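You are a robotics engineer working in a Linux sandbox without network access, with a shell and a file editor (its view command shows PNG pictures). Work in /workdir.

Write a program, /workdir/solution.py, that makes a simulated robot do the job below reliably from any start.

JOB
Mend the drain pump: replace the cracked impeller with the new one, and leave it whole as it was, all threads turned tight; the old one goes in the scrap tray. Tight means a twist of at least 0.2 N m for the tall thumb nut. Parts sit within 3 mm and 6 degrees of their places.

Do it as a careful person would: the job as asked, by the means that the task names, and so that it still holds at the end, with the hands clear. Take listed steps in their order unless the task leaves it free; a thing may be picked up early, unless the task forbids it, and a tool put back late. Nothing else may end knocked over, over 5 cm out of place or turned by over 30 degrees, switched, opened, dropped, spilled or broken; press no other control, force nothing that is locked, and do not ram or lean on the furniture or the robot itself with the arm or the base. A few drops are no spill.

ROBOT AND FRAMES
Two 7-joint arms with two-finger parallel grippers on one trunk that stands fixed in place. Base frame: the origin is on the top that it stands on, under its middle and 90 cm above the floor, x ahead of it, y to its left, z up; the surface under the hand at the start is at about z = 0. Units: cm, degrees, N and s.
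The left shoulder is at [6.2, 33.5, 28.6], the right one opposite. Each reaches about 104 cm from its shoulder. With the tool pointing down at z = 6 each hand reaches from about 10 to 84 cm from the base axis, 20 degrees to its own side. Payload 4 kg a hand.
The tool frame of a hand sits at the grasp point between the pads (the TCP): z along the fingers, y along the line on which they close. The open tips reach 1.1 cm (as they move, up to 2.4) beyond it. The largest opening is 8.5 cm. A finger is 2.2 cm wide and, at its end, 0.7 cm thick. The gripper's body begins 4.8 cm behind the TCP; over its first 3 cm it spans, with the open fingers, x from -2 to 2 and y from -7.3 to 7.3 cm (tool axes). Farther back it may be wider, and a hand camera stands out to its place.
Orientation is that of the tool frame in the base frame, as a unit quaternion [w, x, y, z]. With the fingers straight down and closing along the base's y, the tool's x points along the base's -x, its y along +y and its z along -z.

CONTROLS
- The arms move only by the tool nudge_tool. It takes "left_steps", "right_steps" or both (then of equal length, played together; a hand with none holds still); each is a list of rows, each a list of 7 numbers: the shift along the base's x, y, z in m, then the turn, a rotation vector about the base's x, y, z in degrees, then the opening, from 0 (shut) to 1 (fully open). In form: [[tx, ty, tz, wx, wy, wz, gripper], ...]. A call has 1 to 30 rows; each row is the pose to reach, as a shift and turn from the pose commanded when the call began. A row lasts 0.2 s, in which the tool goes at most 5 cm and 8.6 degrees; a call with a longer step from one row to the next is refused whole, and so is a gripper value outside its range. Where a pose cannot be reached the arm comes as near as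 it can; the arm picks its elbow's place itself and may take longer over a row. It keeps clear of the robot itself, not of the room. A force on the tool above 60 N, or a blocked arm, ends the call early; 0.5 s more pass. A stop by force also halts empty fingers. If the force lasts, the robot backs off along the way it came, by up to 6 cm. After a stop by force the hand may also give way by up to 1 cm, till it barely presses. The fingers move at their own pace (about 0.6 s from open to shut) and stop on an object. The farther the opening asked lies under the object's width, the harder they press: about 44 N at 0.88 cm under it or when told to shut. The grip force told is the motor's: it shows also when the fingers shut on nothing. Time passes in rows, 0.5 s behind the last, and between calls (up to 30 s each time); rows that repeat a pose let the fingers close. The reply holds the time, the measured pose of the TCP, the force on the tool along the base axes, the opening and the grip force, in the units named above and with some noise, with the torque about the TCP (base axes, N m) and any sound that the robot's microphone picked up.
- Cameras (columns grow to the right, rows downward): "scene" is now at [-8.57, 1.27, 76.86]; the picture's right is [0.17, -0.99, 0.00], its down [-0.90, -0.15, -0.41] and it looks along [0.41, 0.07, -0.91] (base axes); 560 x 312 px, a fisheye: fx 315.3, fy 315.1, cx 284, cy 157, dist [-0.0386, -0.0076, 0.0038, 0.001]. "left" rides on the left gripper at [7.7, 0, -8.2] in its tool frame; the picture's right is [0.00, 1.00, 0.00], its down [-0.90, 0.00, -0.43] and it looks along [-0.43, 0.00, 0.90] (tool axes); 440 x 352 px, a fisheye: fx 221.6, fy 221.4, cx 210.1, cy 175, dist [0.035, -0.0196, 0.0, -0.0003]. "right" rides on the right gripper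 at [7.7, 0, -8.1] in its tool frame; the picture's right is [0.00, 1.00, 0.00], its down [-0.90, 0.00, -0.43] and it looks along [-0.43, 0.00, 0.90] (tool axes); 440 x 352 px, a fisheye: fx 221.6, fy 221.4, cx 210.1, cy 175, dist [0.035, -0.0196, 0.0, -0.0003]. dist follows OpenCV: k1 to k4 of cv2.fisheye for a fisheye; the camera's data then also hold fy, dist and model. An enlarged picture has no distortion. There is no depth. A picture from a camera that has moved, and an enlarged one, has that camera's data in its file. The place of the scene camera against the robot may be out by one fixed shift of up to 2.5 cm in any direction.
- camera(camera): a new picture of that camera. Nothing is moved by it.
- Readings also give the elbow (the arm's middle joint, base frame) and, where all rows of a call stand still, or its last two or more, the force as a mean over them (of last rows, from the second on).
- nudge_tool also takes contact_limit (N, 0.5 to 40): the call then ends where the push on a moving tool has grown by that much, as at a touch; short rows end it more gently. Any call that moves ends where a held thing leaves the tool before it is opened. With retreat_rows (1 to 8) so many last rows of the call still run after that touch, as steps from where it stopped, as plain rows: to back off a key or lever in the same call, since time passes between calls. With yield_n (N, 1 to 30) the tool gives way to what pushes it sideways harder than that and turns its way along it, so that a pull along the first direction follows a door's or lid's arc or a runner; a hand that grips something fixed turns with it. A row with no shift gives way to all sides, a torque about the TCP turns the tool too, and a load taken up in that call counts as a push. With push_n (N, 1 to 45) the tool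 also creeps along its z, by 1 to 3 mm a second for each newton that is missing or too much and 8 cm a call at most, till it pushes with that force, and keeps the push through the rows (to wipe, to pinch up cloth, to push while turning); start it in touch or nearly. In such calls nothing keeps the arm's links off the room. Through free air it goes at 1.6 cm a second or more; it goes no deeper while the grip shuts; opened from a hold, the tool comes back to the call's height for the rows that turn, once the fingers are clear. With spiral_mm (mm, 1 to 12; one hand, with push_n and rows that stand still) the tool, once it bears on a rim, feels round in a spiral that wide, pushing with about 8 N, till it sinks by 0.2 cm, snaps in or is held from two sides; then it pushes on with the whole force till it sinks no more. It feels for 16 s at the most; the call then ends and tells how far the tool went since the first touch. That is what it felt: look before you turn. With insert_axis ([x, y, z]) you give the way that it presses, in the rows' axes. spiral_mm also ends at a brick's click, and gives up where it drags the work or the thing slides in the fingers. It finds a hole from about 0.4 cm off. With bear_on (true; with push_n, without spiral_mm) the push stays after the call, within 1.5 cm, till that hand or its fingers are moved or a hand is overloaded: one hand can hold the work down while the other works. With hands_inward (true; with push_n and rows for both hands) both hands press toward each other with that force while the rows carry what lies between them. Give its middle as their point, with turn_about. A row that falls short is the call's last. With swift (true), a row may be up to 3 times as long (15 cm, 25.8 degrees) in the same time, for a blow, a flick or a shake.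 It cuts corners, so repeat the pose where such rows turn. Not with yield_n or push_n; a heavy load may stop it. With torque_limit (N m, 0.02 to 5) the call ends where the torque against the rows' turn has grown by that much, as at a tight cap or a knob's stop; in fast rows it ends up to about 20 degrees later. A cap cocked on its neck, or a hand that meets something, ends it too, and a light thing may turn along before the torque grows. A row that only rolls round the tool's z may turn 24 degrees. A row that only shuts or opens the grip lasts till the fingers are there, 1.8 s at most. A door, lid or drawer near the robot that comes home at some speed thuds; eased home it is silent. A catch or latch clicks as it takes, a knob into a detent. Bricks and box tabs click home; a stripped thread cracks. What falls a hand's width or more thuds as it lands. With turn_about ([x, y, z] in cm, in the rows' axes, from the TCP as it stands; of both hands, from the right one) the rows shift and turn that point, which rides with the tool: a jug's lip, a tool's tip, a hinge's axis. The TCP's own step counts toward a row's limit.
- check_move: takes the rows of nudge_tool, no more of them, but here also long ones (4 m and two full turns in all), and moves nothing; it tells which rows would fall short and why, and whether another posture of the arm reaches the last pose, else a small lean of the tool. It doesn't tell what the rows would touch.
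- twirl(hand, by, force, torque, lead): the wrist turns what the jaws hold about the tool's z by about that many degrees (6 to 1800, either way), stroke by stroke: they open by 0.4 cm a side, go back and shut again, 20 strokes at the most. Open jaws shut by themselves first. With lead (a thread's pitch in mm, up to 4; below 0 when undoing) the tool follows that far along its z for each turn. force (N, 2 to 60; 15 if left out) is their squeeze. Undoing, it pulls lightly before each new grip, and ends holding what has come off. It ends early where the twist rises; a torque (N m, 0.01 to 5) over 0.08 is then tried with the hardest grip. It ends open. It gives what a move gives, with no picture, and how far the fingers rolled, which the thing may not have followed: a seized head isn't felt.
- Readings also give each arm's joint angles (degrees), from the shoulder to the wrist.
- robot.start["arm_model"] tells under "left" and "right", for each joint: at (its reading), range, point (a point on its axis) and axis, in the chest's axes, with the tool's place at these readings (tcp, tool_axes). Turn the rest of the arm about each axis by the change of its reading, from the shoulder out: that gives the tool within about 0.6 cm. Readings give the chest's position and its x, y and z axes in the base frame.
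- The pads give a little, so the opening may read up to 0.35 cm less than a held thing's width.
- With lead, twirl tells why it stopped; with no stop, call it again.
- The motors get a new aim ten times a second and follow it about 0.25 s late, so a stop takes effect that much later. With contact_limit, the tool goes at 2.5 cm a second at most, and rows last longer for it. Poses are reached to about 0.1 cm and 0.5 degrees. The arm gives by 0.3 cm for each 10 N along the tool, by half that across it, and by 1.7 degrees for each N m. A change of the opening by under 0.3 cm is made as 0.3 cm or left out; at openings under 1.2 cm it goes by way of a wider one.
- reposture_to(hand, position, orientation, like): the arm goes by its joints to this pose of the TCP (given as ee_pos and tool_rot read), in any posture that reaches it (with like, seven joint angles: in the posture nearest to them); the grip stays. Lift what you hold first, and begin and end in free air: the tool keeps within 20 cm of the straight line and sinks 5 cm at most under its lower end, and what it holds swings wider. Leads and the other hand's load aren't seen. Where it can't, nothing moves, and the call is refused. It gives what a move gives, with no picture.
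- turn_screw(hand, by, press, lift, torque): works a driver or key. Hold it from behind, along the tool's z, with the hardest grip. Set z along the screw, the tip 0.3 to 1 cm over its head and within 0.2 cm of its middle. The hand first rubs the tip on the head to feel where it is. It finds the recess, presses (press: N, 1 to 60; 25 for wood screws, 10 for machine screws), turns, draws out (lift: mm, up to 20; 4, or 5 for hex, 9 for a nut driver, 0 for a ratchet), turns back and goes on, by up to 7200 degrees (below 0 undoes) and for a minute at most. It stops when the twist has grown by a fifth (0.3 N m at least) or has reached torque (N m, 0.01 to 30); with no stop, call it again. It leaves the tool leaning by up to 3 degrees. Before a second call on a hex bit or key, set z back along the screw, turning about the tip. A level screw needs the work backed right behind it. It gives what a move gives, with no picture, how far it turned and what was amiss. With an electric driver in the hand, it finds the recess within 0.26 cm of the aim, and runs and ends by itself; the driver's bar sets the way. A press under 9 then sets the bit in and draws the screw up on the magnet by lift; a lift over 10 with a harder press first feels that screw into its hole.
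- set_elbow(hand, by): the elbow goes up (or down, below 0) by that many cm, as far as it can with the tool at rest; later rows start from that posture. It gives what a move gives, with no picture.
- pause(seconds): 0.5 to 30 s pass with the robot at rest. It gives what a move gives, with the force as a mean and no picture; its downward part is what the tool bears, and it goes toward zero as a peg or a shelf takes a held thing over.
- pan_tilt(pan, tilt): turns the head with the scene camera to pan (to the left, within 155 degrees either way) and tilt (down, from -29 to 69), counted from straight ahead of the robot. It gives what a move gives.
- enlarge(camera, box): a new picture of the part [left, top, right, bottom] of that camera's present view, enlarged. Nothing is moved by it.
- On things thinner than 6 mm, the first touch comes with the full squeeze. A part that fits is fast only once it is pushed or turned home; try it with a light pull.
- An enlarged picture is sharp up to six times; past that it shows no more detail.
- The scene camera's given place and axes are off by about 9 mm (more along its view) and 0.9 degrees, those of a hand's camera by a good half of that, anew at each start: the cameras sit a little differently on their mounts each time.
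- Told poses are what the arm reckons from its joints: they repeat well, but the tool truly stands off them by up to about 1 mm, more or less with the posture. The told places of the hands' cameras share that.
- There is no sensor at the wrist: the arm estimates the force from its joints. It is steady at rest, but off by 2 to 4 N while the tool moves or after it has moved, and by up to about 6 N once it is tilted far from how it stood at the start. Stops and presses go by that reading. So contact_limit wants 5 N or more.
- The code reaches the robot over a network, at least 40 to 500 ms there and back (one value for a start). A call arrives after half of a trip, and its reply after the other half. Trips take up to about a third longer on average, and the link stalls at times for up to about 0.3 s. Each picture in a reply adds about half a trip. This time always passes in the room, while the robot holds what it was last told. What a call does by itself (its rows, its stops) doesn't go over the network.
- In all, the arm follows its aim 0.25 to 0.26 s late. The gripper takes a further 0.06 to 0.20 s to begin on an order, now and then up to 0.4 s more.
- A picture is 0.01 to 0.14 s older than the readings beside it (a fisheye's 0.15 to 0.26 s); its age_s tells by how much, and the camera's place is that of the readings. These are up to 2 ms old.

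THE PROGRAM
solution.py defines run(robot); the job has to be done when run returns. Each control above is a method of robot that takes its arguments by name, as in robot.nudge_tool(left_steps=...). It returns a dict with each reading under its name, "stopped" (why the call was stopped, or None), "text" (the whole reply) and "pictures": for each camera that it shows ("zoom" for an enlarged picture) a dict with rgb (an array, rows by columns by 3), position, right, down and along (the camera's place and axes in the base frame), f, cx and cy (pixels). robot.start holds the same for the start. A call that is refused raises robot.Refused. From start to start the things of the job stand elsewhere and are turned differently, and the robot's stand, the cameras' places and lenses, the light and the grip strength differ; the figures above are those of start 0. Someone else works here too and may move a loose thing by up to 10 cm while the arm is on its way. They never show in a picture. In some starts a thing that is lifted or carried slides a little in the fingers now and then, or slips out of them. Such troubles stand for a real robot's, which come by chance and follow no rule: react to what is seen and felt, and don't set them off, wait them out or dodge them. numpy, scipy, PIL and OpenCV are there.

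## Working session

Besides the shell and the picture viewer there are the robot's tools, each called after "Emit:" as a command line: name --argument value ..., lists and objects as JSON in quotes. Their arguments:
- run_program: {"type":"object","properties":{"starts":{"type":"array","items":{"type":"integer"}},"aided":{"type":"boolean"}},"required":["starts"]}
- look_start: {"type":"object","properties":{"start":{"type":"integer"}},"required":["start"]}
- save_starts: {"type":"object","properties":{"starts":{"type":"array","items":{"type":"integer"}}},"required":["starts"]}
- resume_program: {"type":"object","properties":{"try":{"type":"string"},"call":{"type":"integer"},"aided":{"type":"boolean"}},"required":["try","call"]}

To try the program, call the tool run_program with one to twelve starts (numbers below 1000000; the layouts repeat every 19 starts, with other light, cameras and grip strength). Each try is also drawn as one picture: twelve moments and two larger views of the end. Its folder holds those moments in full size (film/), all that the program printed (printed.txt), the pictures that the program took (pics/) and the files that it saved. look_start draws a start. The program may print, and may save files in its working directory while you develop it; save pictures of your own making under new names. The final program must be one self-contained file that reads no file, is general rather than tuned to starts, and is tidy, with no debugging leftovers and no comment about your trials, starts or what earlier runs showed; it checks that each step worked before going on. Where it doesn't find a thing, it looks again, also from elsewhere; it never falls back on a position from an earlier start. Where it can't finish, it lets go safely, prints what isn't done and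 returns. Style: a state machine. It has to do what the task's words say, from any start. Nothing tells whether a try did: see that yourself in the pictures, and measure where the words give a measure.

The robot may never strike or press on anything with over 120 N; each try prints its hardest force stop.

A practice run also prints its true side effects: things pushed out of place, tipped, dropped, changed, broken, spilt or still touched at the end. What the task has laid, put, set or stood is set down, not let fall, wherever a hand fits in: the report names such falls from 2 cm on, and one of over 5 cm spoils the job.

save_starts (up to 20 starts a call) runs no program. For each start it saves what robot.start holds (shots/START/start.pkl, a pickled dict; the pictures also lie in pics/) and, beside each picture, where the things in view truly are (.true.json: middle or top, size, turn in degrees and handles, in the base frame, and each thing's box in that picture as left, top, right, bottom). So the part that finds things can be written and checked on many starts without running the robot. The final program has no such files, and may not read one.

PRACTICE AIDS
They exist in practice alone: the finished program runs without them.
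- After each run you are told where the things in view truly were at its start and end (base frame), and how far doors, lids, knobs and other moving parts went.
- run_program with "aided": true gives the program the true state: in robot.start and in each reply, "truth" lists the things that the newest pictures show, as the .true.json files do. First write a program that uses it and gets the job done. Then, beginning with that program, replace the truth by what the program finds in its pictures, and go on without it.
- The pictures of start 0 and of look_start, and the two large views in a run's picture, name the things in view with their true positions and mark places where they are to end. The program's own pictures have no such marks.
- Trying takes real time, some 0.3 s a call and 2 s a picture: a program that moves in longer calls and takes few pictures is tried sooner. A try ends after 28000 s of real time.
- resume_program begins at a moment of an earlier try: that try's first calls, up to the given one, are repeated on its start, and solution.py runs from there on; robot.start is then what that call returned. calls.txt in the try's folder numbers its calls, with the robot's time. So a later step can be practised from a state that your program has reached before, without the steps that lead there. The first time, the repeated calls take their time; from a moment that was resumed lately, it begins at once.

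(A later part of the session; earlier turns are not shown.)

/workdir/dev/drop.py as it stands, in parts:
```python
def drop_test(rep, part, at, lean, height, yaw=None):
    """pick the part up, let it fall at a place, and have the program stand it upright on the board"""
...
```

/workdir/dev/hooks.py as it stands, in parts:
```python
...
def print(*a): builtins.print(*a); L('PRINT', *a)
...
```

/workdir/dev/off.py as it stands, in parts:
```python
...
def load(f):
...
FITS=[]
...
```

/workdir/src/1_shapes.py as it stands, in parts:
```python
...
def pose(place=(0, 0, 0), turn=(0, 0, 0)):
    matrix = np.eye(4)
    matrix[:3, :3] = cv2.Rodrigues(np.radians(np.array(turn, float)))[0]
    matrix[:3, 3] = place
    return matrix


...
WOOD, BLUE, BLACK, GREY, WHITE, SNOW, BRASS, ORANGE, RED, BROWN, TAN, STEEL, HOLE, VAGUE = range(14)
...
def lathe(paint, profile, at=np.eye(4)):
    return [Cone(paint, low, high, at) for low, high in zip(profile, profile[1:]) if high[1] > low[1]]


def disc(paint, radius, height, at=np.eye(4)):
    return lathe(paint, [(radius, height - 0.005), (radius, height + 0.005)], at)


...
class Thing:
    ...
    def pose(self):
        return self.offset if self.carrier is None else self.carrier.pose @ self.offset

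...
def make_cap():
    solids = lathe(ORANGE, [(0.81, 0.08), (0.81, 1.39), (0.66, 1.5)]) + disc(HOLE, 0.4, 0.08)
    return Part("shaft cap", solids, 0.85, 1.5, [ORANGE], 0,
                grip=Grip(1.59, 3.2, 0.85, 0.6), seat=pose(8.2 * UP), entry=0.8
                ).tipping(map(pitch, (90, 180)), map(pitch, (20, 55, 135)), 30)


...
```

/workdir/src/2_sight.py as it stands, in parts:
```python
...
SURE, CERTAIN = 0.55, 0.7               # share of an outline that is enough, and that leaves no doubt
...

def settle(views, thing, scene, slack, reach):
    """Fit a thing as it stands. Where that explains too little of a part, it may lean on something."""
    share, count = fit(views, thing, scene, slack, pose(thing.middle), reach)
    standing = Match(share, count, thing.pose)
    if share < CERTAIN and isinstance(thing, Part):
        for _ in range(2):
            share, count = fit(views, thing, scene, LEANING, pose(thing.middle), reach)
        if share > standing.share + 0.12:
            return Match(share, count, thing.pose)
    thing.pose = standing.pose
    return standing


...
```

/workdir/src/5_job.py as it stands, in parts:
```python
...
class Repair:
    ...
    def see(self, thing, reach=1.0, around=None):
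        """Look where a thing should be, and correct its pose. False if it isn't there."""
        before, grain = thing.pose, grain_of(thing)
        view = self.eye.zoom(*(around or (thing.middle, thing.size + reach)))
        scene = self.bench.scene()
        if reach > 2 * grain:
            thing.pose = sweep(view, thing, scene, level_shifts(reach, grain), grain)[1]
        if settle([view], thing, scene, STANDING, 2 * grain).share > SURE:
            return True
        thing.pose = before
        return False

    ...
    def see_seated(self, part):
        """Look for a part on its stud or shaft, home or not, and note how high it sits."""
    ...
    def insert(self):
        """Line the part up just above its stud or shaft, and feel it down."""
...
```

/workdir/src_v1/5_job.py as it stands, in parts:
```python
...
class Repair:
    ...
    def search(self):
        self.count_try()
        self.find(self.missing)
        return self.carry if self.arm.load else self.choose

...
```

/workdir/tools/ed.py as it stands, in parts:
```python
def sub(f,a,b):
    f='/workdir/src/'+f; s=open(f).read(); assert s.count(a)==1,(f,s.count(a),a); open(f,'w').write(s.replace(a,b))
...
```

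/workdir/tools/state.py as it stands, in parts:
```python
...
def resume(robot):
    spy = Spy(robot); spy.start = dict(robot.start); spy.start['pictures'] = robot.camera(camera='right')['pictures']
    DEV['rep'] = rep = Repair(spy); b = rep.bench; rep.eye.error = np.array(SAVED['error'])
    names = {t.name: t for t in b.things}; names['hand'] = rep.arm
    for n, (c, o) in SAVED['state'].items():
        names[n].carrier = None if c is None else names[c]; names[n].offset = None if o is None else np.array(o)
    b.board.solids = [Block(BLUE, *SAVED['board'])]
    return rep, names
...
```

View /workdir/v/m1.png

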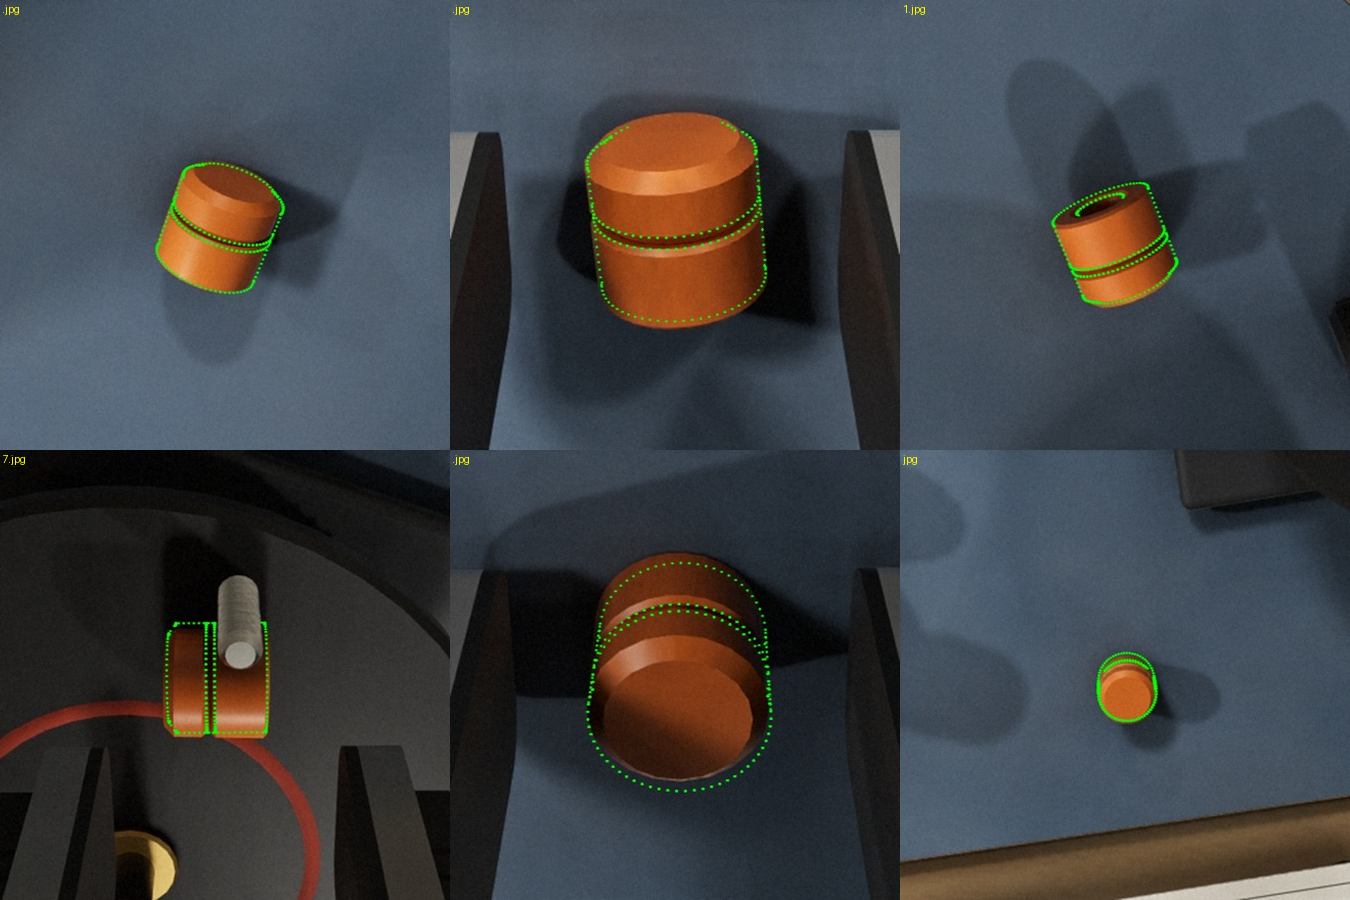

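```bash
cd /workdir/dev; cat > t7.py <<'E'
from off import *
G0,G1=0.82,0.94
def groove():
    return lathe(ORANGE, [(0.81, 0.08), (0.81, G0)]) + lathe(BROWN, [(0.81, G0), (0.81, G1)]) + lathe(ORANGE,[(0.81,G1),(0.81, 1.39), (0.66, 1.5)]) + disc(HOLE, 0.4, 0.08)
for run in ('011_start3','011_start17','011_start12','011_start10'):
    R=f'/workdir/runs/{run}/'
    for f in sorted(glob.glob(R+'o*shaftcap.jpg'))[:9]:
        n=int(re.search(r'/o(\d+)_',f)[1]); kind=re.search(r'/o\d+_(.*)_shaft',f)[1]; out=[]
        for g in (0,1):
            rep,v,p,N=load(R+f'p{n:03d}.pkl'); th=N['shaft cap']; FITS.clear()
            if g: th.solids=groove()
            {'see':lambda:rep.see(th,0.0),'see_load':rep.see_load,'see_seated':lambda:rep.see_seated(th)}[kind]()
            out.append((th.middle,' '.join(FITS)))
        print(run,n,kind,out[1][0]-out[0][0],out[0][1],'|',out[1][1])
E
python3 t7.py
```

```text
011_start3 63 see_load [ 0.05 -0.06 -0.07] 0.97/54 0.95/54 0.78/54 | 0.66/127 0.83/132 0.84/132
011_start3 65 see [-0.  0.  0.] 1.00/142 | 0.90/194
011_start3 83 see [-0.  0.  0.] 1.00/142 | 0.91/193
011_start3 85 see [ 0.02 -0.02 -0.  ] 0.79/142 | 0.81/237
011_start3 86 see_load [ 0.02 -0.03 -0.  ] 0.84/56 0.48/66 0.45/99 | 0.86/128 0.27/184 0.42/112
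011_start3 89 see_load [ 0.02 -0.02 -0.  ] 0.79/56 0.48/69 0.47/70 | 0.82/128 0.48/153 0.82/131
011_start3 92 see_seated [ 0.07 -0.03 -0.07] 0.94/142 | 0.87/199
011_start17 48 see_load [ 0.02 -0.03 -0.  ] 0.98/56 0.98/56 0.98/56 | 0.89/130 0.88/132 0.89/131
011_start17 50 see [-0.  0.  0.] 0.99/141 | 0.88/189
011_start17 68 see [-0.  0.  0.] 0.99/141 | 0.89/189
011_start17 70 see [ 0.02 -0.02 -0.  ] 0.84/141 | 0.85/233
011_start17 71 see_load [ 0.01 -0.01  0.  ] 0.91/56 0.44/83 0.46/101 | 0.91/130 0.34/174 0.35/155
011_start17 74 see_load [ 0.01 -0.01 -0.  ] 0.86/56 0.30/69 0.23/72 | 0.85/130 0.84/130 0.85/130
011_start17 77 see_seated [ 0.02 -0.01 -0.02] 0.84/141 | 0.80/221
011_start12 46 see_load [ 0.03 -0.02  0.  ] 1.00/56 1.00/56 0.99/56 | 0.91/126 0.89/130 0.89/130
011_start12 48 see [-0.  0.  0.] 1.00/142 | 0.91/195
011_start12 66 see [-0. -0.  0.] 1.00/142 | 0.96/194
011_start12 68 see [ 0.01 -0.   -0.  ] 0.95/142 | 0.83/236
011_start12 69 see_load [ 0.01 -0.03 -0.  ] 0.80/56 0.45/70 0.49/98 | 0.83/125 0.26/154 0.81/130
011_start12 72 see_load [ 0.02 -0.02 -0.  ] 0.79/56 0.78/53 0.78/53 | 0.80/128 0.76/132 0.77/132
011_start12 75 see_seated [ 0.03 -0.01 -0.04] 0.94/142 | 0.89/224
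011_start10 54 see_load [-0.03 -0.   -0.  ] 0.00/0 0.00/0 0.00/0 | 0.89/86 0.88/84 0.89/86
011_start10 56 see [ 0. -0.  0.] 0.99/142 | 0.92/193
011_start10 74 see [ 0. -0.  0.] 0.98/141 | 0.89/189
011_start10 76 see [-0.03  0.   -0.  ] 0.79/142 | 0.78/237
011_start10 77 see_load [0. 0. 0.] 0.34/83 0.48/96 0.48/97 | 0.35/160 0.35/152 0.35/139
011_start10 78 see_load [-0.05 -0.   -0.05] 0.16/38 1.00/37 1.00/37 | 0.81/110 0.86/111 0.87/112
011_start10 80 see [0. 0. 0.] 0.99/142 | 0.93/193
011_start10 81 see [0. 0. 0.] 0.99/142 | 0.92/194
011_start10 83 see [-0.02 -0.02 -0.  ] 0.84/141 | 0.85/233
```

```bash
cd /workdir/dev; for g in 0.79,0.91 0.85,0.97; do echo $g; sed "s/^G0,G1=.*/G0,G1=$g/; s/,'011_start10')/)/; s/'011_start3',//" t7.py > t7b.py; python3 t7b.py | grep -v "see \[.*| 0.[89].\/1[89]"; done
```

```text
0.79,0.91
011_start17 48 see_load [ 0.02 -0.05 -0.  ] 0.98/56 0.98/56 0.98/56 | 0.84/128 0.88/132 0.88/132
011_start17 70 see [ 0.2  -0.17 -0.29] 0.84/141 | 0.67/233 0.89/196 0.90/195
011_start17 71 see_load [ 0.02 -0.01  0.  ] 0.91/56 0.44/83 0.46/101 | 0.91/130 0.31/174 0.90/131
011_start17 74 see_load [ 0.02 -0.01 -0.  ] 0.86/56 0.30/69 0.23/72 | 0.85/128 0.84/132 0.84/131
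011_start17 77 see_seated [ 0.03 -0.01 -0.03] 0.84/141 | 0.80/221
011_start12 46 see_load [ 0.2  -0.08 -0.26] 1.00/56 1.00/56 0.99/56 | 0.83/125 0.89/130 0.89/130
011_start12 68 see [-0.  0.  0.] 0.95/142 | 0.71/236
011_start12 69 see_load [ 0.02 -0.05 -0.  ] 0.80/56 0.45/70 0.49/98 | 0.86/127 0.23/155 0.79/132
011_start12 72 see_load [ 0.03 -0.03 -0.  ] 0.79/56 0.78/53 0.78/53 | 0.80/125 0.78/131 0.76/134
011_start12 75 see_seated [ 0.03 -0.01 -0.03] 0.94/142 | 0.78/223
0.85,0.97
011_start17 48 see_load [ 0.02 -0.02 -0.  ] 0.98/56 0.98/56 0.98/56 | 0.89/130 0.89/130 0.89/130
011_start17 70 see [ 0.01 -0.01 -0.  ] 0.84/141 | 0.85/233
011_start17 71 see_load [ 0.   -0.01  0.  ] 0.91/56 0.44/83 0.46/101 | 0.90/130 0.40/175 0.37/154
011_start17 74 see_load [-0.   -0.01 -0.  ] 0.86/56 0.30/69 0.23/72 | 0.84/130 0.84/130 0.84/130
011_start17 77 see_seated [ 0.02 -0.01 -0.02] 0.84/141 | 0.80/221
011_start12 46 see_load [ 0.02 -0.01  0.  ] 1.00/56 1.00/56 0.99/56 | 0.90/128 0.89/129 0.89/130
011_start12 68 see [ 0.01 -0.01 -0.  ] 0.95/142 | 0.88/236
011_start12 69 see_load [ 0.01 -0.01 -0.  ] 0.80/56 0.45/70 0.49/98 | 0.82/125 0.28/151 0.33/123
011_start12 72 see_load [ 0.01 -0.01 -0.  ] 0.79/56 0.78/53 0.78/53 | 0.81/128 0.35/132 0.79/130
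011_start12 75 see_seated [ 0.03 -0.01 -0.04] 0.94/142 | 0.89/224grep: warning: stray \ before /
grep: warning: stray \ before /
```

```bash
cd /workdir; cat > /tmp/e5.py <<'E'
import sys; sys.path.insert(0,'tools')
from ed import *
S='1_shapes.py'; V='2_sight.py'; A='3_arm.py'; B='4_bench.py'; J='5_job.py'; H='../dev/hooks.py'
sub(S,'''    solids = lathe(ORANGE, [(0.81, 0.08), (0.81, 1.39), (0.66, 1.5)]) + disc(HOLE, 0.4, 0.08)
''','''    solids = lathe(ORANGE, [(0.81, 0.08), (0.81, 0.85)]) + lathe(BROWN, [(0.81, 0.85), (0.81, 0.97)])
    solids += lathe(ORANGE, [(0.81, 0.97), (0.81, 1.39), (0.66, 1.5)]) + disc(HOLE, 0.4, 0.08)
''')
sub(V,'def settle(views, thing, scene, slack, reach):','def settle(views, thing, scene, slack, reach, enough=CERTAIN):')
sub(V,'if share < CERTAIN and isinstance','if share < enough and isinstance')
sub(J,'STANDING, 2 * grain).share > SURE','STANDING, 2 * grain, SURE).share > SURE')
E
python3 /tmp/e5.py
cat > dev/x3.py <<'E'

def run(robot):
    rep, N = resume(robot); b = rep.bench; px, py = b.motor.pose[:2, 3]
    for name, at, lean, h in [('thumb nut 1', (30, -5), (30, 0, 0), 6), ('shaft cap', (22, -10), (0, -50, 0), 4), ('new impeller', (34, 30), (0, 0, 0), 11),
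        ('thumb nut 2', (px + 3.5, py + 2), (0, 0, 0), 11), ('housing', (px - 1, py + 0.5), (0, 0, 0), 11), ('housing', (28, -14), (-70, 0, 0), 14), ('thumb nut 3', (px - 2, py - 6.3), (0, 0, 0), 11), ('new impeller', (px - 2, py - 6.5), (0, 0, 0), 11)]:
        if N[name] in b.things: drop_test(rep, N[name], at, lean, h)
E
tools/mk.sh dev/state.py dev/drop.py dev/x3.py
```

```text
1476 dev/final.py
```

Emit:
resume_program --try "011_start17" --call 178 --aided true

```text
start 17: the program ran to its end; ended at 2641 s after 970 calls; force stops 0; side effects: none; picture: runs/014_start17/film.png
truly, at the start (base frame, cm): pump motor middle [27.0, 11.5, 5.4], turned -91.0 degrees; new impeller middle [24.4, -19.5, 1.8], turned -91.0 degrees; pump housing middle [27.1, 11.5, 10.4], turned -91.0 degrees; shaft cap middle [27.0, 11.5, 9.9], turned -91.0 degrees; tall thumb nut middle [32.4, 11.4, 9.9], turned -91.0 degrees; tall thumb nut middle [24.8, 16.4, 9.9], turned -91.0 degrees; tall thumb nut middle [24.6, 6.6, 9.9], turned -91.0 degrees; cracked impeller middle [27.0, 11.5, 8.2], turned -91.0 degrees; scrap top [22.3, 30.5, 1.3], turned -91.0 degrees; starch trigger middle [40.4, 60.3, 18.1], turned to -0.0 degrees (shut 0.0, open 20.0); stain remover trigger middle [56.5, 59.7, 18.1], turned to -0.0 degrees (shut 0.0, open 20.0); blue project board middle [28.0, 11.4, 0.5], turned -91.0 degrees; starch spray bottle middle [43.9, 61.0, 11.6], turned -170.0 degrees; leaflet middle [54.0, -12.8, 13.7], turned -90.0 degrees; iron heat dial middle [57.5, 28.5, 7.9], turned to 0.0 degrees (shut 0.0, open 270.0); iron plug middle [67.8, -5.0, 17.2], turned -90.0 degrees
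truly, at the end (base frame, cm): pump motor middle [27.0, 11.5, 5.4], turned -91.0 degrees; new impeller middle [26.3, 1.6, 1.8], turned 89.0 degrees; pump housing middle [33.3, -12.2, 4.2], turned -149.0 degrees; shaft cap middle [22.8, -4.8, 1.7], turned 26.0 degrees; tall thumb nut middle [21.0, -8.1, 2.1], turned -2.0 degrees; tall thumb nut middle [33.4, 24.9, 3.2], turned -65.0 degrees; tall thumb nut middle [36.4, -2.7, 2.1], turned -147.0 degrees; cracked impeller middle [22.5, 30.6, 2.2], turned -51.0 degrees; scrap top [22.3, 30.5, 1.3], turned -91.0 degrees; starch trigger middle [40.4, 60.3, 18.1], turned to -0.0 degrees (shut 0.0, open 20.0); starch spray bottle middle [43.9, 61.0, 11.6], turned -170.0 degrees; blue project board middle [28.0, 11.4, 0.5], turned -91.0 degrees; stain remover trigger middle [56.5, 59.7, 18.1], turned to -0.0 degrees (shut 0.0, open 20.0); scrap tray middle [22.3, 30.5, 2.3], turned -91.0 degrees; iron heat dial middle [57.5, 28.5, 7.9], turned to 0.0 degrees (shut 0.0, open 270.0); clothes brush middle [26.0, 61.0, 1.8], turned -176.0 degrees
truly, parts that move: starch trigger turns from 0 (shut) to 20 (open) degrees: -0 at the start, -0 to -0 on the way, -0 at the end; stain remover trigger turns from 0 (shut) to 20 (open) degrees: -0 at the start, -0 to -0 on the way, -0 at the end; iron heat dial turns from 0 (shut) to 270 (open) degrees: 0 at the start, 0 to 0 on the way, 0 at the end; steamer lid turns from 0 (shut) to 95 (open) degrees: -0 at the start, -0 to -0 on the way, -0 at the end; steam button slides from 0 (shut) to 3 (open) mm: -0 at the start, -0 to -0 on the way, -0 at the end; steamer switch turns from 0 (shut) to 50 (open) degrees: -0 at the start, -0 to -0 on the way, -0 at the end
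```

```bash
cd /workdir; cat > tools/brief.sh <<'E'
#!/bin/bash
# brief.sh LOG: states on one line, with the notable events between
grep -v "^   \.[0-9]\| see .* True\|undisturbed True" "$1" | sed -E 's/( [01]\.[0-9]{2}\/[0-9]+)+//; s/ cpu .*//; s/np.float64//g; s/ +/ /g' | awk '/^== /{s=$2; if($2=="approach"||$2=="carry"){match($0,/goal [a-z]+/); s=s"("substr($0,RSTART+5,RLENGTH-5)")"}; if ($2=="approach") s=s"@"$(NF-2); printf "%s ", s; nl=1; next} {if(nl)print ""; nl=0; print substr($0,1,170)}'
E
chmod +x tools/brief.sh; tools/brief.sh runs/014_start17/log.txt | head -190; grep -c "leant\|blocked" runs/014_start17/log.txt
```

```text
######## DROP thumb nut 1 at (30, -5) lean (30, 0, 0) height 6
approach()@863 grip lift 
 TRUTH after drop [([32.8, 1.4, 2.1], 59.0, 90), ([33.5, 24.9, 3.2], -65.0, 0), ([20.0, -1.9, 3.2], -89.0, 0)]
recover review 
 #13 recognise thumb nut 1 0.77 at [32.81 1.42 2.45] yaw 78.0 tilt 90.9 | err [0.01 0.02 0.35] true yaw 149 tilt 90
approach(set)@916 grip lift carry(set) 
 #17 see_load thumb nut 1 True at [ 21.61 -12.1 12.18] yaw 142.2 tilt 92.9 | err [-0.09 -0. 0.18] true yaw 141 tilt 89 inhand [ 3.84 -0.08 1.2 ] turn [ 0.14 2.96 -0.08] p
set_down recover review 
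 #28 recognise thumb nut 1 0.73 at [ 21.76 -11.98 2.18] yaw -42.7 tilt 90.0 | err [ 0.06 -0.08 0.18] true yaw 141 tilt 85
approach(set)@980 grip lift carry(set) 
 #32 see_load thumb nut 1 True at [37.27 6.87 13.37] yaw 80.1 tilt 3.7 | err [-0.13 -0.13 0.07] true yaw -84 tilt 5 inhand [-3.25 -0.07 3.78] turn [ 0.18 3.67 -0.41] plan
carry(set) 
 #34 see_load thumb nut 1 True at [ 19.72 -10.47 13.4 ] yaw 120.6 tilt 0.2 | err [ 0.02 -0.17 0.1 ] true yaw -44 tilt 1 inhand [-3.25 -0.04 3.78] turn [ 0.19 3.66 -0.77] 
set_down recover review 
 #45 recognise thumb nut 1 0.84 at [ 19.77 -10.4 3.2 ] yaw 120.0 tilt 0.0 | err [-0.03 0. -0. ] true yaw -45 tilt 0
 TRUTH at end [([19.8, -10.4, 3.2], -135.0, 0), ([33.5, 24.9, 3.2], -65.0, 0), ([20.0, -1.9, 3.2], -89.0, 0)]
######## RESULT thumb nut 1 True took 192 tries 4
######## DROP shaft cap at (22, -10) lean (0, -50, 0) height 4
approach(set)@1056 grip lift 
 TRUTH after drop [([21.8, -7.1, 6.7], -101.0, 52)]
recover review 
 #53 see thumb nut 1 False at [ 19.77 -10.4 3.2 ] yaw 120.0 tilt 0.0 | err [-1.23 -2.3 1.1 ] true yaw 89 tilt 90
 #57 recognise thumb nut 1 0.48 at [21.62 -5.82 3.47] yaw 62.5 tilt 150.0 | err [0.62 2.28 1.37] true yaw 89 tilt 90
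 #59 recognise thumb nut 1 0.35 at [ 23.28 -33.87 -0.44] yaw 152.5 tilt 12.5 | err [ 2.28 -25.77 -2.54] true yaw 89 tilt 90
 #61 recognise thumb nut 1 0.74 at [28.73 28.58 0.42] yaw -98.1 tilt 60.0 | err [-4.77 3.78 -2.78] true yaw 25 tilt 0
 #64 recognise shaft cap 0.83 at [22.82 -4.82 1.65] yaw 147.7 tilt 180.0 | err [ 0.02 -0.02 -0.05] true yaw 116 tilt 180
approach(set)@1156 grip review approach(set)@1188 grip review approach(set)@1212 grip review approach(set)@1237 grip review approach(set)@1270 grip review 
 #109 see thumb nut 1 False at [28.95 28.43 0.42] yaw -100.9 tilt 60.0 | err [-4.55 3.53 -2.78] true yaw 25 tilt 0
 #116 recognise thumb nut 1 0.34 at [27.45 33.04 3.33] yaw -80.7 tilt 30.0 | err [-6.05 8.14 0.13] true yaw 25 tilt 0
 #117 recognise thumb nut 1 0.0 at [18.81 26.04 3.6 ] yaw -100.9 tilt 0.0 | err [-14.69 1.14 0.4 ] true yaw 25 tilt 0
 #118 recognise thumb nut 1 0.0 at [22.43 58.53 1.28] yaw -18.7 tilt 90.0 | err [-11.07 33.63 -1.92] true yaw 25 tilt 0
 #119 recognise thumb nut 1 0.4 at [27.63 27.82 3.01] yaw -79.0 tilt 32.3 | err [-5.87 2.92 -0.19] true yaw 25 tilt 0
 #121 recognise thumb nut 1 0.46 at [28.3 26.49 3.2 ] yaw -100.9 tilt 0.0 | err [-5.2 1.59 -0. ] true yaw 25 tilt 0
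 #122 recognise thumb nut 1 0.0 at [19.02 25.95 3.6 ] yaw -100.9 tilt 0.0 | err [-14.48 1.05 0.4 ] true yaw 25 tilt 0
 #123 recognise thumb nut 1 0.0 at [22.53 58.56 1.28] yaw 16.4 tilt 90.0 | err [-10.97 33.66 -1.92] true yaw 25 tilt 0
 #124 recognise thumb nut 1 0.35 at [28.42 31.38 3.2 ] yaw -100.9 tilt 0.0 | err [-5.08 6.48 -0. ] true yaw 25 tilt 0
 #126 recognise thumb nut 1 0.0 at [45.49 59.23 1.28] yaw 35.2 tilt 90.0 | err [11.99 34.33 -1.92] true yaw 25 tilt 0
 #128 recognise thumb nut 1 0.71 at [29.44 29.12 -0.2 ] yaw -60.2 tilt 71.7 | err [-4.06 4.22 -3.4 ] true yaw 25 tilt 0
approach(set)@1395 grip review 
 #133 see thumb nut 1 False at [29.44 29.12 -0.2 ] yaw -60.2 tilt 71.7 | err [-4.06 4.22 -3.4 ] true yaw 25 tilt 0
 #140 recognise thumb nut 1 0.39 at [27.38 26.72 3.2 ] yaw -60.2 tilt 0.0 | err [-6.12 1.82 -0. ] true yaw 25 tilt 0
 #141 recognise thumb nut 1 0.0 at [18.79 26.01 3.6 ] yaw -60.2 tilt 0.0 | err [-14.71 1.11 0.4 ] true yaw 25 tilt 0
 #142 recognise thumb nut 1 0.0 at [43.76 58.63 1.28] yaw 17.9 tilt 90.0 | err [10.26 33.73 -1.92] true yaw 25 tilt 0
 #143 recognise thumb nut 1 0.32 at [27.76 32.95 3.33] yaw -104.7 tilt 30.0 | err [-5.74 8.05 0.13] true yaw 25 tilt 0
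 #145 recognise thumb nut 1 0.46 at [28.26 26.39 3.2 ] yaw -60.2 tilt 0.0 | err [-5.24 1.49 -0. ] true yaw 25 tilt 0
 #146 recognise thumb nut 1 0.0 at [18.5 25.66 1.81] yaw 99.2 tilt 34.5 | err [-15. 0.76 -1.39] true yaw 25 tilt 0
 #147 recognise thumb nut 1 0.0 at [22.56 58.48 1.28] yaw -144.5 tilt 90.0 | err [-10.94 33.58 -1.92] true yaw 25 tilt 0
 #148 recognise thumb nut 1 0.4 at [28.51 31.34 3.2 ] yaw -60.2 tilt 0.0 | err [-4.99 6.44 -0. ] true yaw 25 tilt 0
 #150 recognise thumb nut 1 0.0 at [45.43 59.1 1.28] yaw 40.9 tilt 90.0 | err [11.93 34.2 -1.92] true yaw 25 tilt 0
 #151 recognise thumb nut 1 0.0 at [26.51 60.92 -0.3 ] yaw 178.7 tilt 93.0 | err [-6.99 36.02 -3.5 ] true yaw 25 tilt 0
 #152 recognise thumb nut 1 0.55 at [27.29 25.53 3.2 ] yaw -60.2 tilt 0.0 | err [-6.21 0.63 -0. ] true yaw 25 tilt 0
 #153 recognise thumb nut 1 0.49 at [27.47 31.54 3.33] yaw -96.4 tilt 30.0 | err [-6.03 6.64 0.13] true yaw 25 tilt 0
 #156 recognise thumb nut 1 0.64 at [28.04 28.3 -0.53] yaw -49.4 tilt 40.4 | err [-5.46 3.4 -3.73] true yaw 25 tilt 0
 #158 recognise thumb nut 1 0.54 at [31.82 10.94 2.18] yaw 41.5 tilt 30.0 | err [ -1.68 -13.96 -1.02] true yaw 25 tilt 0
 #160 recognise thumb nut 1 0.81 at [21.02 -8.14 2.18] yaw -96.4 tilt 90.0 | err [ 0.02 -0.04 0.08] true yaw 88 tilt 90
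approach(set)@1574 
 !! Stuck('too many tries with the shaft cap')
######## FAILED Stuck('too many tries with the shaft cap')
give_up 
 TRUTH at end [([22.8, -4.8, 1.7], 26.0, 180)]
######## RESULT shaft cap False took 521 tries 8
######## DROP new impeller at (34, 30) lean (0, 0, 0) height 11
approach(set)@1576 grip lift 
 TRUTH after drop [([31.8, 30.1, 1.8], 136.0, 180)]
recover review 
 #173 recognise new impeller 0.84 at [31.73 30.06 1.81] yaw 166.2 tilt 180.0 | err [-0.07 -0.04 0.01] true yaw 226 tilt 180
approach(set)@1638 grip lift carry(set) 
 #177 see_load new impeller True at [35.68 -0.53 12.39] yaw 102.0 tilt 178.3 | err [-0.02 0.07 0.19] true yaw 160 tilt 175 inhand [-0.03 -0.04 0.4 ] turn [ 0.77 -0.75 -2.
set_down recover review 
 #188 recognise new impeller 0.97 at [35.83 -0.67 2.06] yaw 37.2 tilt 179.7 | err [0.03 0.03 0.26] true yaw 157 tilt 180
approach(set)@1701 grip lift carry(set) 
 #192 see_load new impeller True at [35.79 -1.34 13.69] yaw 112.3 tilt 103.5 | err [-0.11 0.06 0.49] true yaw 261 tilt 103 inhand [-0.2 -0.04 1.03] turn [ 0.58 0.14 -3.68
set_down recover review 
 #203 recognise new impeller 0.87 at [35.94 -1.26 3.38] yaw 99.1 tilt 102.0 | err [0.04 0.04 0.28] true yaw 260 tilt 102
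approach(set)@1774 grip lift carry(set) 
 #207 see_load new impeller False at [ 35.1 -26.49 12.86] yaw -119.7 tilt 25.2 | err [0.2 0.21 0.06] true yaw -62 tilt 22 inhand [ 1.29 -0. 2.24] turn [-0.06 0.13 -0.25] 
set_down recover review 
 #218 recognise new impeller 0.83 at [ 35.17 -26.35 1.82] yaw 179.8 tilt 0.9 | err [ 0.17 -0.05 0.02] true yaw -60 tilt 0
 TRUTH at end [([35.0, -26.3, 1.8], -150.0, 0)]
######## RESULT new impeller True took 261 tries 4
######## DROP thumb nut 2 at ((30.39094204218628), (13.416942641491302)) lean (0, 0, 0) height 11
approach(set)@1837 grip lift 
 TRUTH after drop [([21.0, -8.1, 2.1], -2.0, 90), ([30.4, 13.8, 9.4], -65.0, 0), ([20.0, -1.9, 3.2], -89.0, 0)]
recover review 
 #230 recognise thumb nut 2 0.45 at [28.26 26.38 3.2 ] yaw -20.0 tilt 0.0 | err [-2.14 12.58 -6.2 ] true yaw 25 tilt 0
 #231 recognise thumb nut 2 0.0 at [18.53 26.27 1.94] yaw -22.2 tilt 9.6 | err [-11.87 12.47 -7.46] true yaw 25 tilt 0
 #232 recognise thumb nut 2 0.53 at [24.51 8.67 9.62] yaw -20.2 tilt 7.6 | err [-5.89 -5.13 0.22] true yaw 25 tilt 0
 #234 recognise thumb nut 2 0.75 at [30.43 13.93 9.35] yaw -20.0 tilt 0.0 | err [ 0.03 0.13 -0.05] true yaw 25 tilt 0
approach(set)@1896 grip lift carry(set) 
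 #238 see_load thumb nut 2 True at [33.06 24.88 13.52] yaw -20.0 tilt 0.6 | err [-0.14 -0.02 0.12] true yaw 25 tilt 0 inhand [ 0.24 -0.06 4.97] turn [-0.15 -0.54 -0.04] p
set_down 
 TRUTH at end [([21.0, -8.1, 2.1], -2.0, 90), ([33.4, 24.9, 3.2], -65.0, 0), ([20.0, -1.9, 3.2], -89.0, 0)]
######## RESULT thumb nut 2 True took 84 tries 2
######## DROP housing at ((25.89094204218628), (11.916942641491302)) lean (0, 0, 0) height 11
approach(set)@1922 grip lift 
 TRUTH after drop [([26.4, 12.1, 10.4], -113.0, 0)]
recover review 
 #251 see pump False at [27.1 11.44 5.4 ] yaw -0.8 tilt 0.0 | err [ 0.1 -0.06 -0. ] true yaw -1 tilt 0
 #254 recognise housing 0.94 at [26.36 12.05 10.43] yaw -23.4 tilt 0.0 | err [-0.04 -0.05 0.03] true yaw -23 tilt 0
approach(set)@1988 grip lift carry(set) 
 #258 see_load housing True at [ 32. -13.51 14.37] yaw -39.8 tilt 0.1 | err [-0.1 -0.01 -0.03] true yaw -40 tilt 0 inhand [-0.03 -0.11 6.58] turn [ 0.25 0.06 -0.26] plann
set_down 
 TRUTH at end [([32.4, -13.5, 4.2], -130.0, 0)]
######## RESULT housing True took 93 tries 2
######## DROP housing at (28, -14) lean (-70, 0, 0) height 14
approach(set)@2015 grip lift 
 TRUTH after drop [([33.3, -12.2, 4.2], -149.0, 0)]
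recover review 
 #273 recognise housing 0.85 at [ 33.37 -12.13 4.2 ] yaw -59.3 tilt 0.0 | err [0.07 0.07 0. ] true yaw -59 tilt 0
 TRUTH at end [([33.3, -12.2, 4.2], -149.0, 0)]
######## RESULT housing True took 61 tries 1
######## DROP thumb nut 3 at ((24.89094204218628), (5.116942641491302)) lean (0, 0, 0) height 11
approach(set)@2075 grip lift 
 TRUTH after drop [([21.0, -8.1, 2.1], -2.0, 90), ([33.4, 24.9, 3.2], -65.0, 0), ([36.4, -2.7, 2.1], -147.0, 90)]
recover review 
 #285 see_seated thumb nut 3 False at [24.59 6.55 9.92] yaw -115.9 tilt 0.0 | err [-11.81 9.25 7.82] true yaw -57 tilt 90
 #288 recognise thumb nut 3 0.65 at [36.53 -2.75 2.18] yaw 120.5 tilt 90.0 | err [ 0.13 -0.05 0.08] true yaw -57 tilt 90
 #289 recognise thumb nut 3 0.5 at [27.31 25.58 3.2 ] yaw -20.0 tilt 0.0 | err [-6.09 0.68 0. ] true yaw 25 tilt 0
 #291 recognise thumb nut 3 0.43 at [ 22.89 -34.16 1.51] yaw 108.5 tilt 78.2 | err [ 1.89 -26.06 -0.59] true yaw 88 tilt 90
 #292 recognise thumb nut 3 0.46 at [22.67 6.33 8.96] yaw 172.0 tilt 60.0 | err [ 1.67 14.43 6.86] true yaw 88 tilt 90
 #295 recognise thumb nut 3 0.88 at [36.54 -2.73 2.18] yaw 124.1 tilt 90.0 | err [ 0.14 -0.03 0.08] true yaw -57 tilt 90
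approach(set)@2167 grip review approach(set)@2202 grip review approach(set)@2236 grip review approach(set)@2271 grip review approach(set)@2307 grip review approach(set)@2342 grip review approach(set)@2377 
 !! Stuck('too many tries with the thumb nut 3')
######## FAILED Stuck('too many tries with the thumb nut 3')
give_up 
 TRUTH at end [([21.0, -8.1, 2.1], -2.0, 90), ([33.4, 24.9, 3.2], -65.0, 0), ([36.4, -2.7, 2.1], -147.0, 90)]
######## RESULT thumb nut 3 False took 304 tries 8
######## DROP new impeller at ((24.89094204218628), (4.916942641491302)) lean (0, 0, 0) height 11
approach(set)@2379 grip lift 
 TRUTH after drop [([24.8, 2.7, 2.3], 79.0, 163)]
recover review 
 #368 recognise new impeller 0.98 at [24.88 2.72 2.58] yaw -10.9 tilt 160.3 | err [0.08 0.02 0.28] true yaw 169 tilt 163
approach(set)@2436 grip lift carry(set) 
 #372 see_load new impeller True at [18.84 -0.63 12.11] yaw -142.2 tilt 179.4 | err [ 0.04 -0.13 0.21] true yaw 41 tilt 176 inhand [ 0.37 -0.09 0.99] turn [-0.2 0.11 2.19
set_down recover review 
 #383 recognise new impeller 0.89 at [18.63 -0.6 1.98] yaw -75.0 tilt 177.3 | err [0.03 0. 0.18] true yaw 43 tilt 180
approach(set)@2504 grip lift carry(set) 
 #387 see_load new impeller True at [ 31.43 -22.58 12.12] yaw -58.5 tilt 177.5 | err [-0.07 0.02 0.22] true yaw 61 tilt 177 inhand [ 0. -0.08 0.48] turn [ 0.62 -1.94 -1.9
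set_down recover review 
 #398 recognise new impeller 0.99 at [ 31.72 -22.46 2.05] yaw 120.1 tilt 179.1 | err [0.12 0.04 0.25] true yaw 60 tilt 180
approach(set)@2568 grip lift carry(set) 
 #402 see_load new impeller True at [28.1 -2.38 13.43] yaw 99.0 tilt 105.6 | err [-0. 0.02 0.13] true yaw 77 tilt 104 inhand [-0.28 -0.07 1.19] turn [ 1.38 -1.52 -0.48] p
set_down recover review 
 #413 recognise new impeller 0.75 at [26.39 1.52 1.82] yaw 118.6 tilt 1.2 | err [ 0.09 -0.08 0.02] true yaw 179 tilt 0
 TRUTH at end [([26.3, 1.6, 1.8], 89.0, 0)]
######## RESULT new impeller True took 261 tries 4
0
```

```bash
cd /workdir && ls && ls runs && wc -l src/*.py && cat tools/mk.sh tools/brief.sh
```

```text
__pycache__
dev
pics
runs
shots
solution.py
src
src_v1
src_v2
src_v3
start0
tools
v
002_start0
003_start0
004_start0
005_start1
005_start10
005_start14
005_start17
005_start2
005_start3
005_start5
005_start6
006_start0
007_start0
007_start10
007_start17
007_start3
008_start0
008_start10
008_start17
008_start3
009_start10
009_start17
009_start3
009_start5
010_start5
011_start10
011_start12
011_start17
011_start3
012_start17
013_start17
014_start17
  303 src/1_shapes.py
  267 src/2_sight.py
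  154 src/3_arm.py
  153 src/4_bench.py
  599 src/5_job.py
 1476 total
#!/bin/bash
# mk.sh [extra dev files]: builds solution.py; "final" builds it without hooks
cd /workdir
cat src/[1-9]_*.py > dev/final.py
if [ "$1" == final ]; then cp dev/final.py solution.py; else cat dev/final.py dev/hooks.py "$@" > solution.py; fi
python3 -m py_compile solution.py && wc -l dev/final.py
#!/bin/bash
# brief.sh LOG: states on one line, with the notable events between
grep -v "^   \.[0-9]\| see .* True\|undisturbed True" "$1" | sed -E 's/( [01]\.[0-9]{2}\/[0-9]+)+//; s/ cpu .*//; s/np.float64//g; s/ +/ /g' | awk '/^== /{s=$2; if($2=="approach"||$2=="carry"){match($0,/goal [a-z]+/); s=s"("substr($0,RSTART+5,RLENGTH-5)")"}; if ($2=="approach") s=s"@"$(NF-2); printf "%s ", s; nl=1; next} {if(nl)print ""; nl=0; print substr($0,1,170)}'
```

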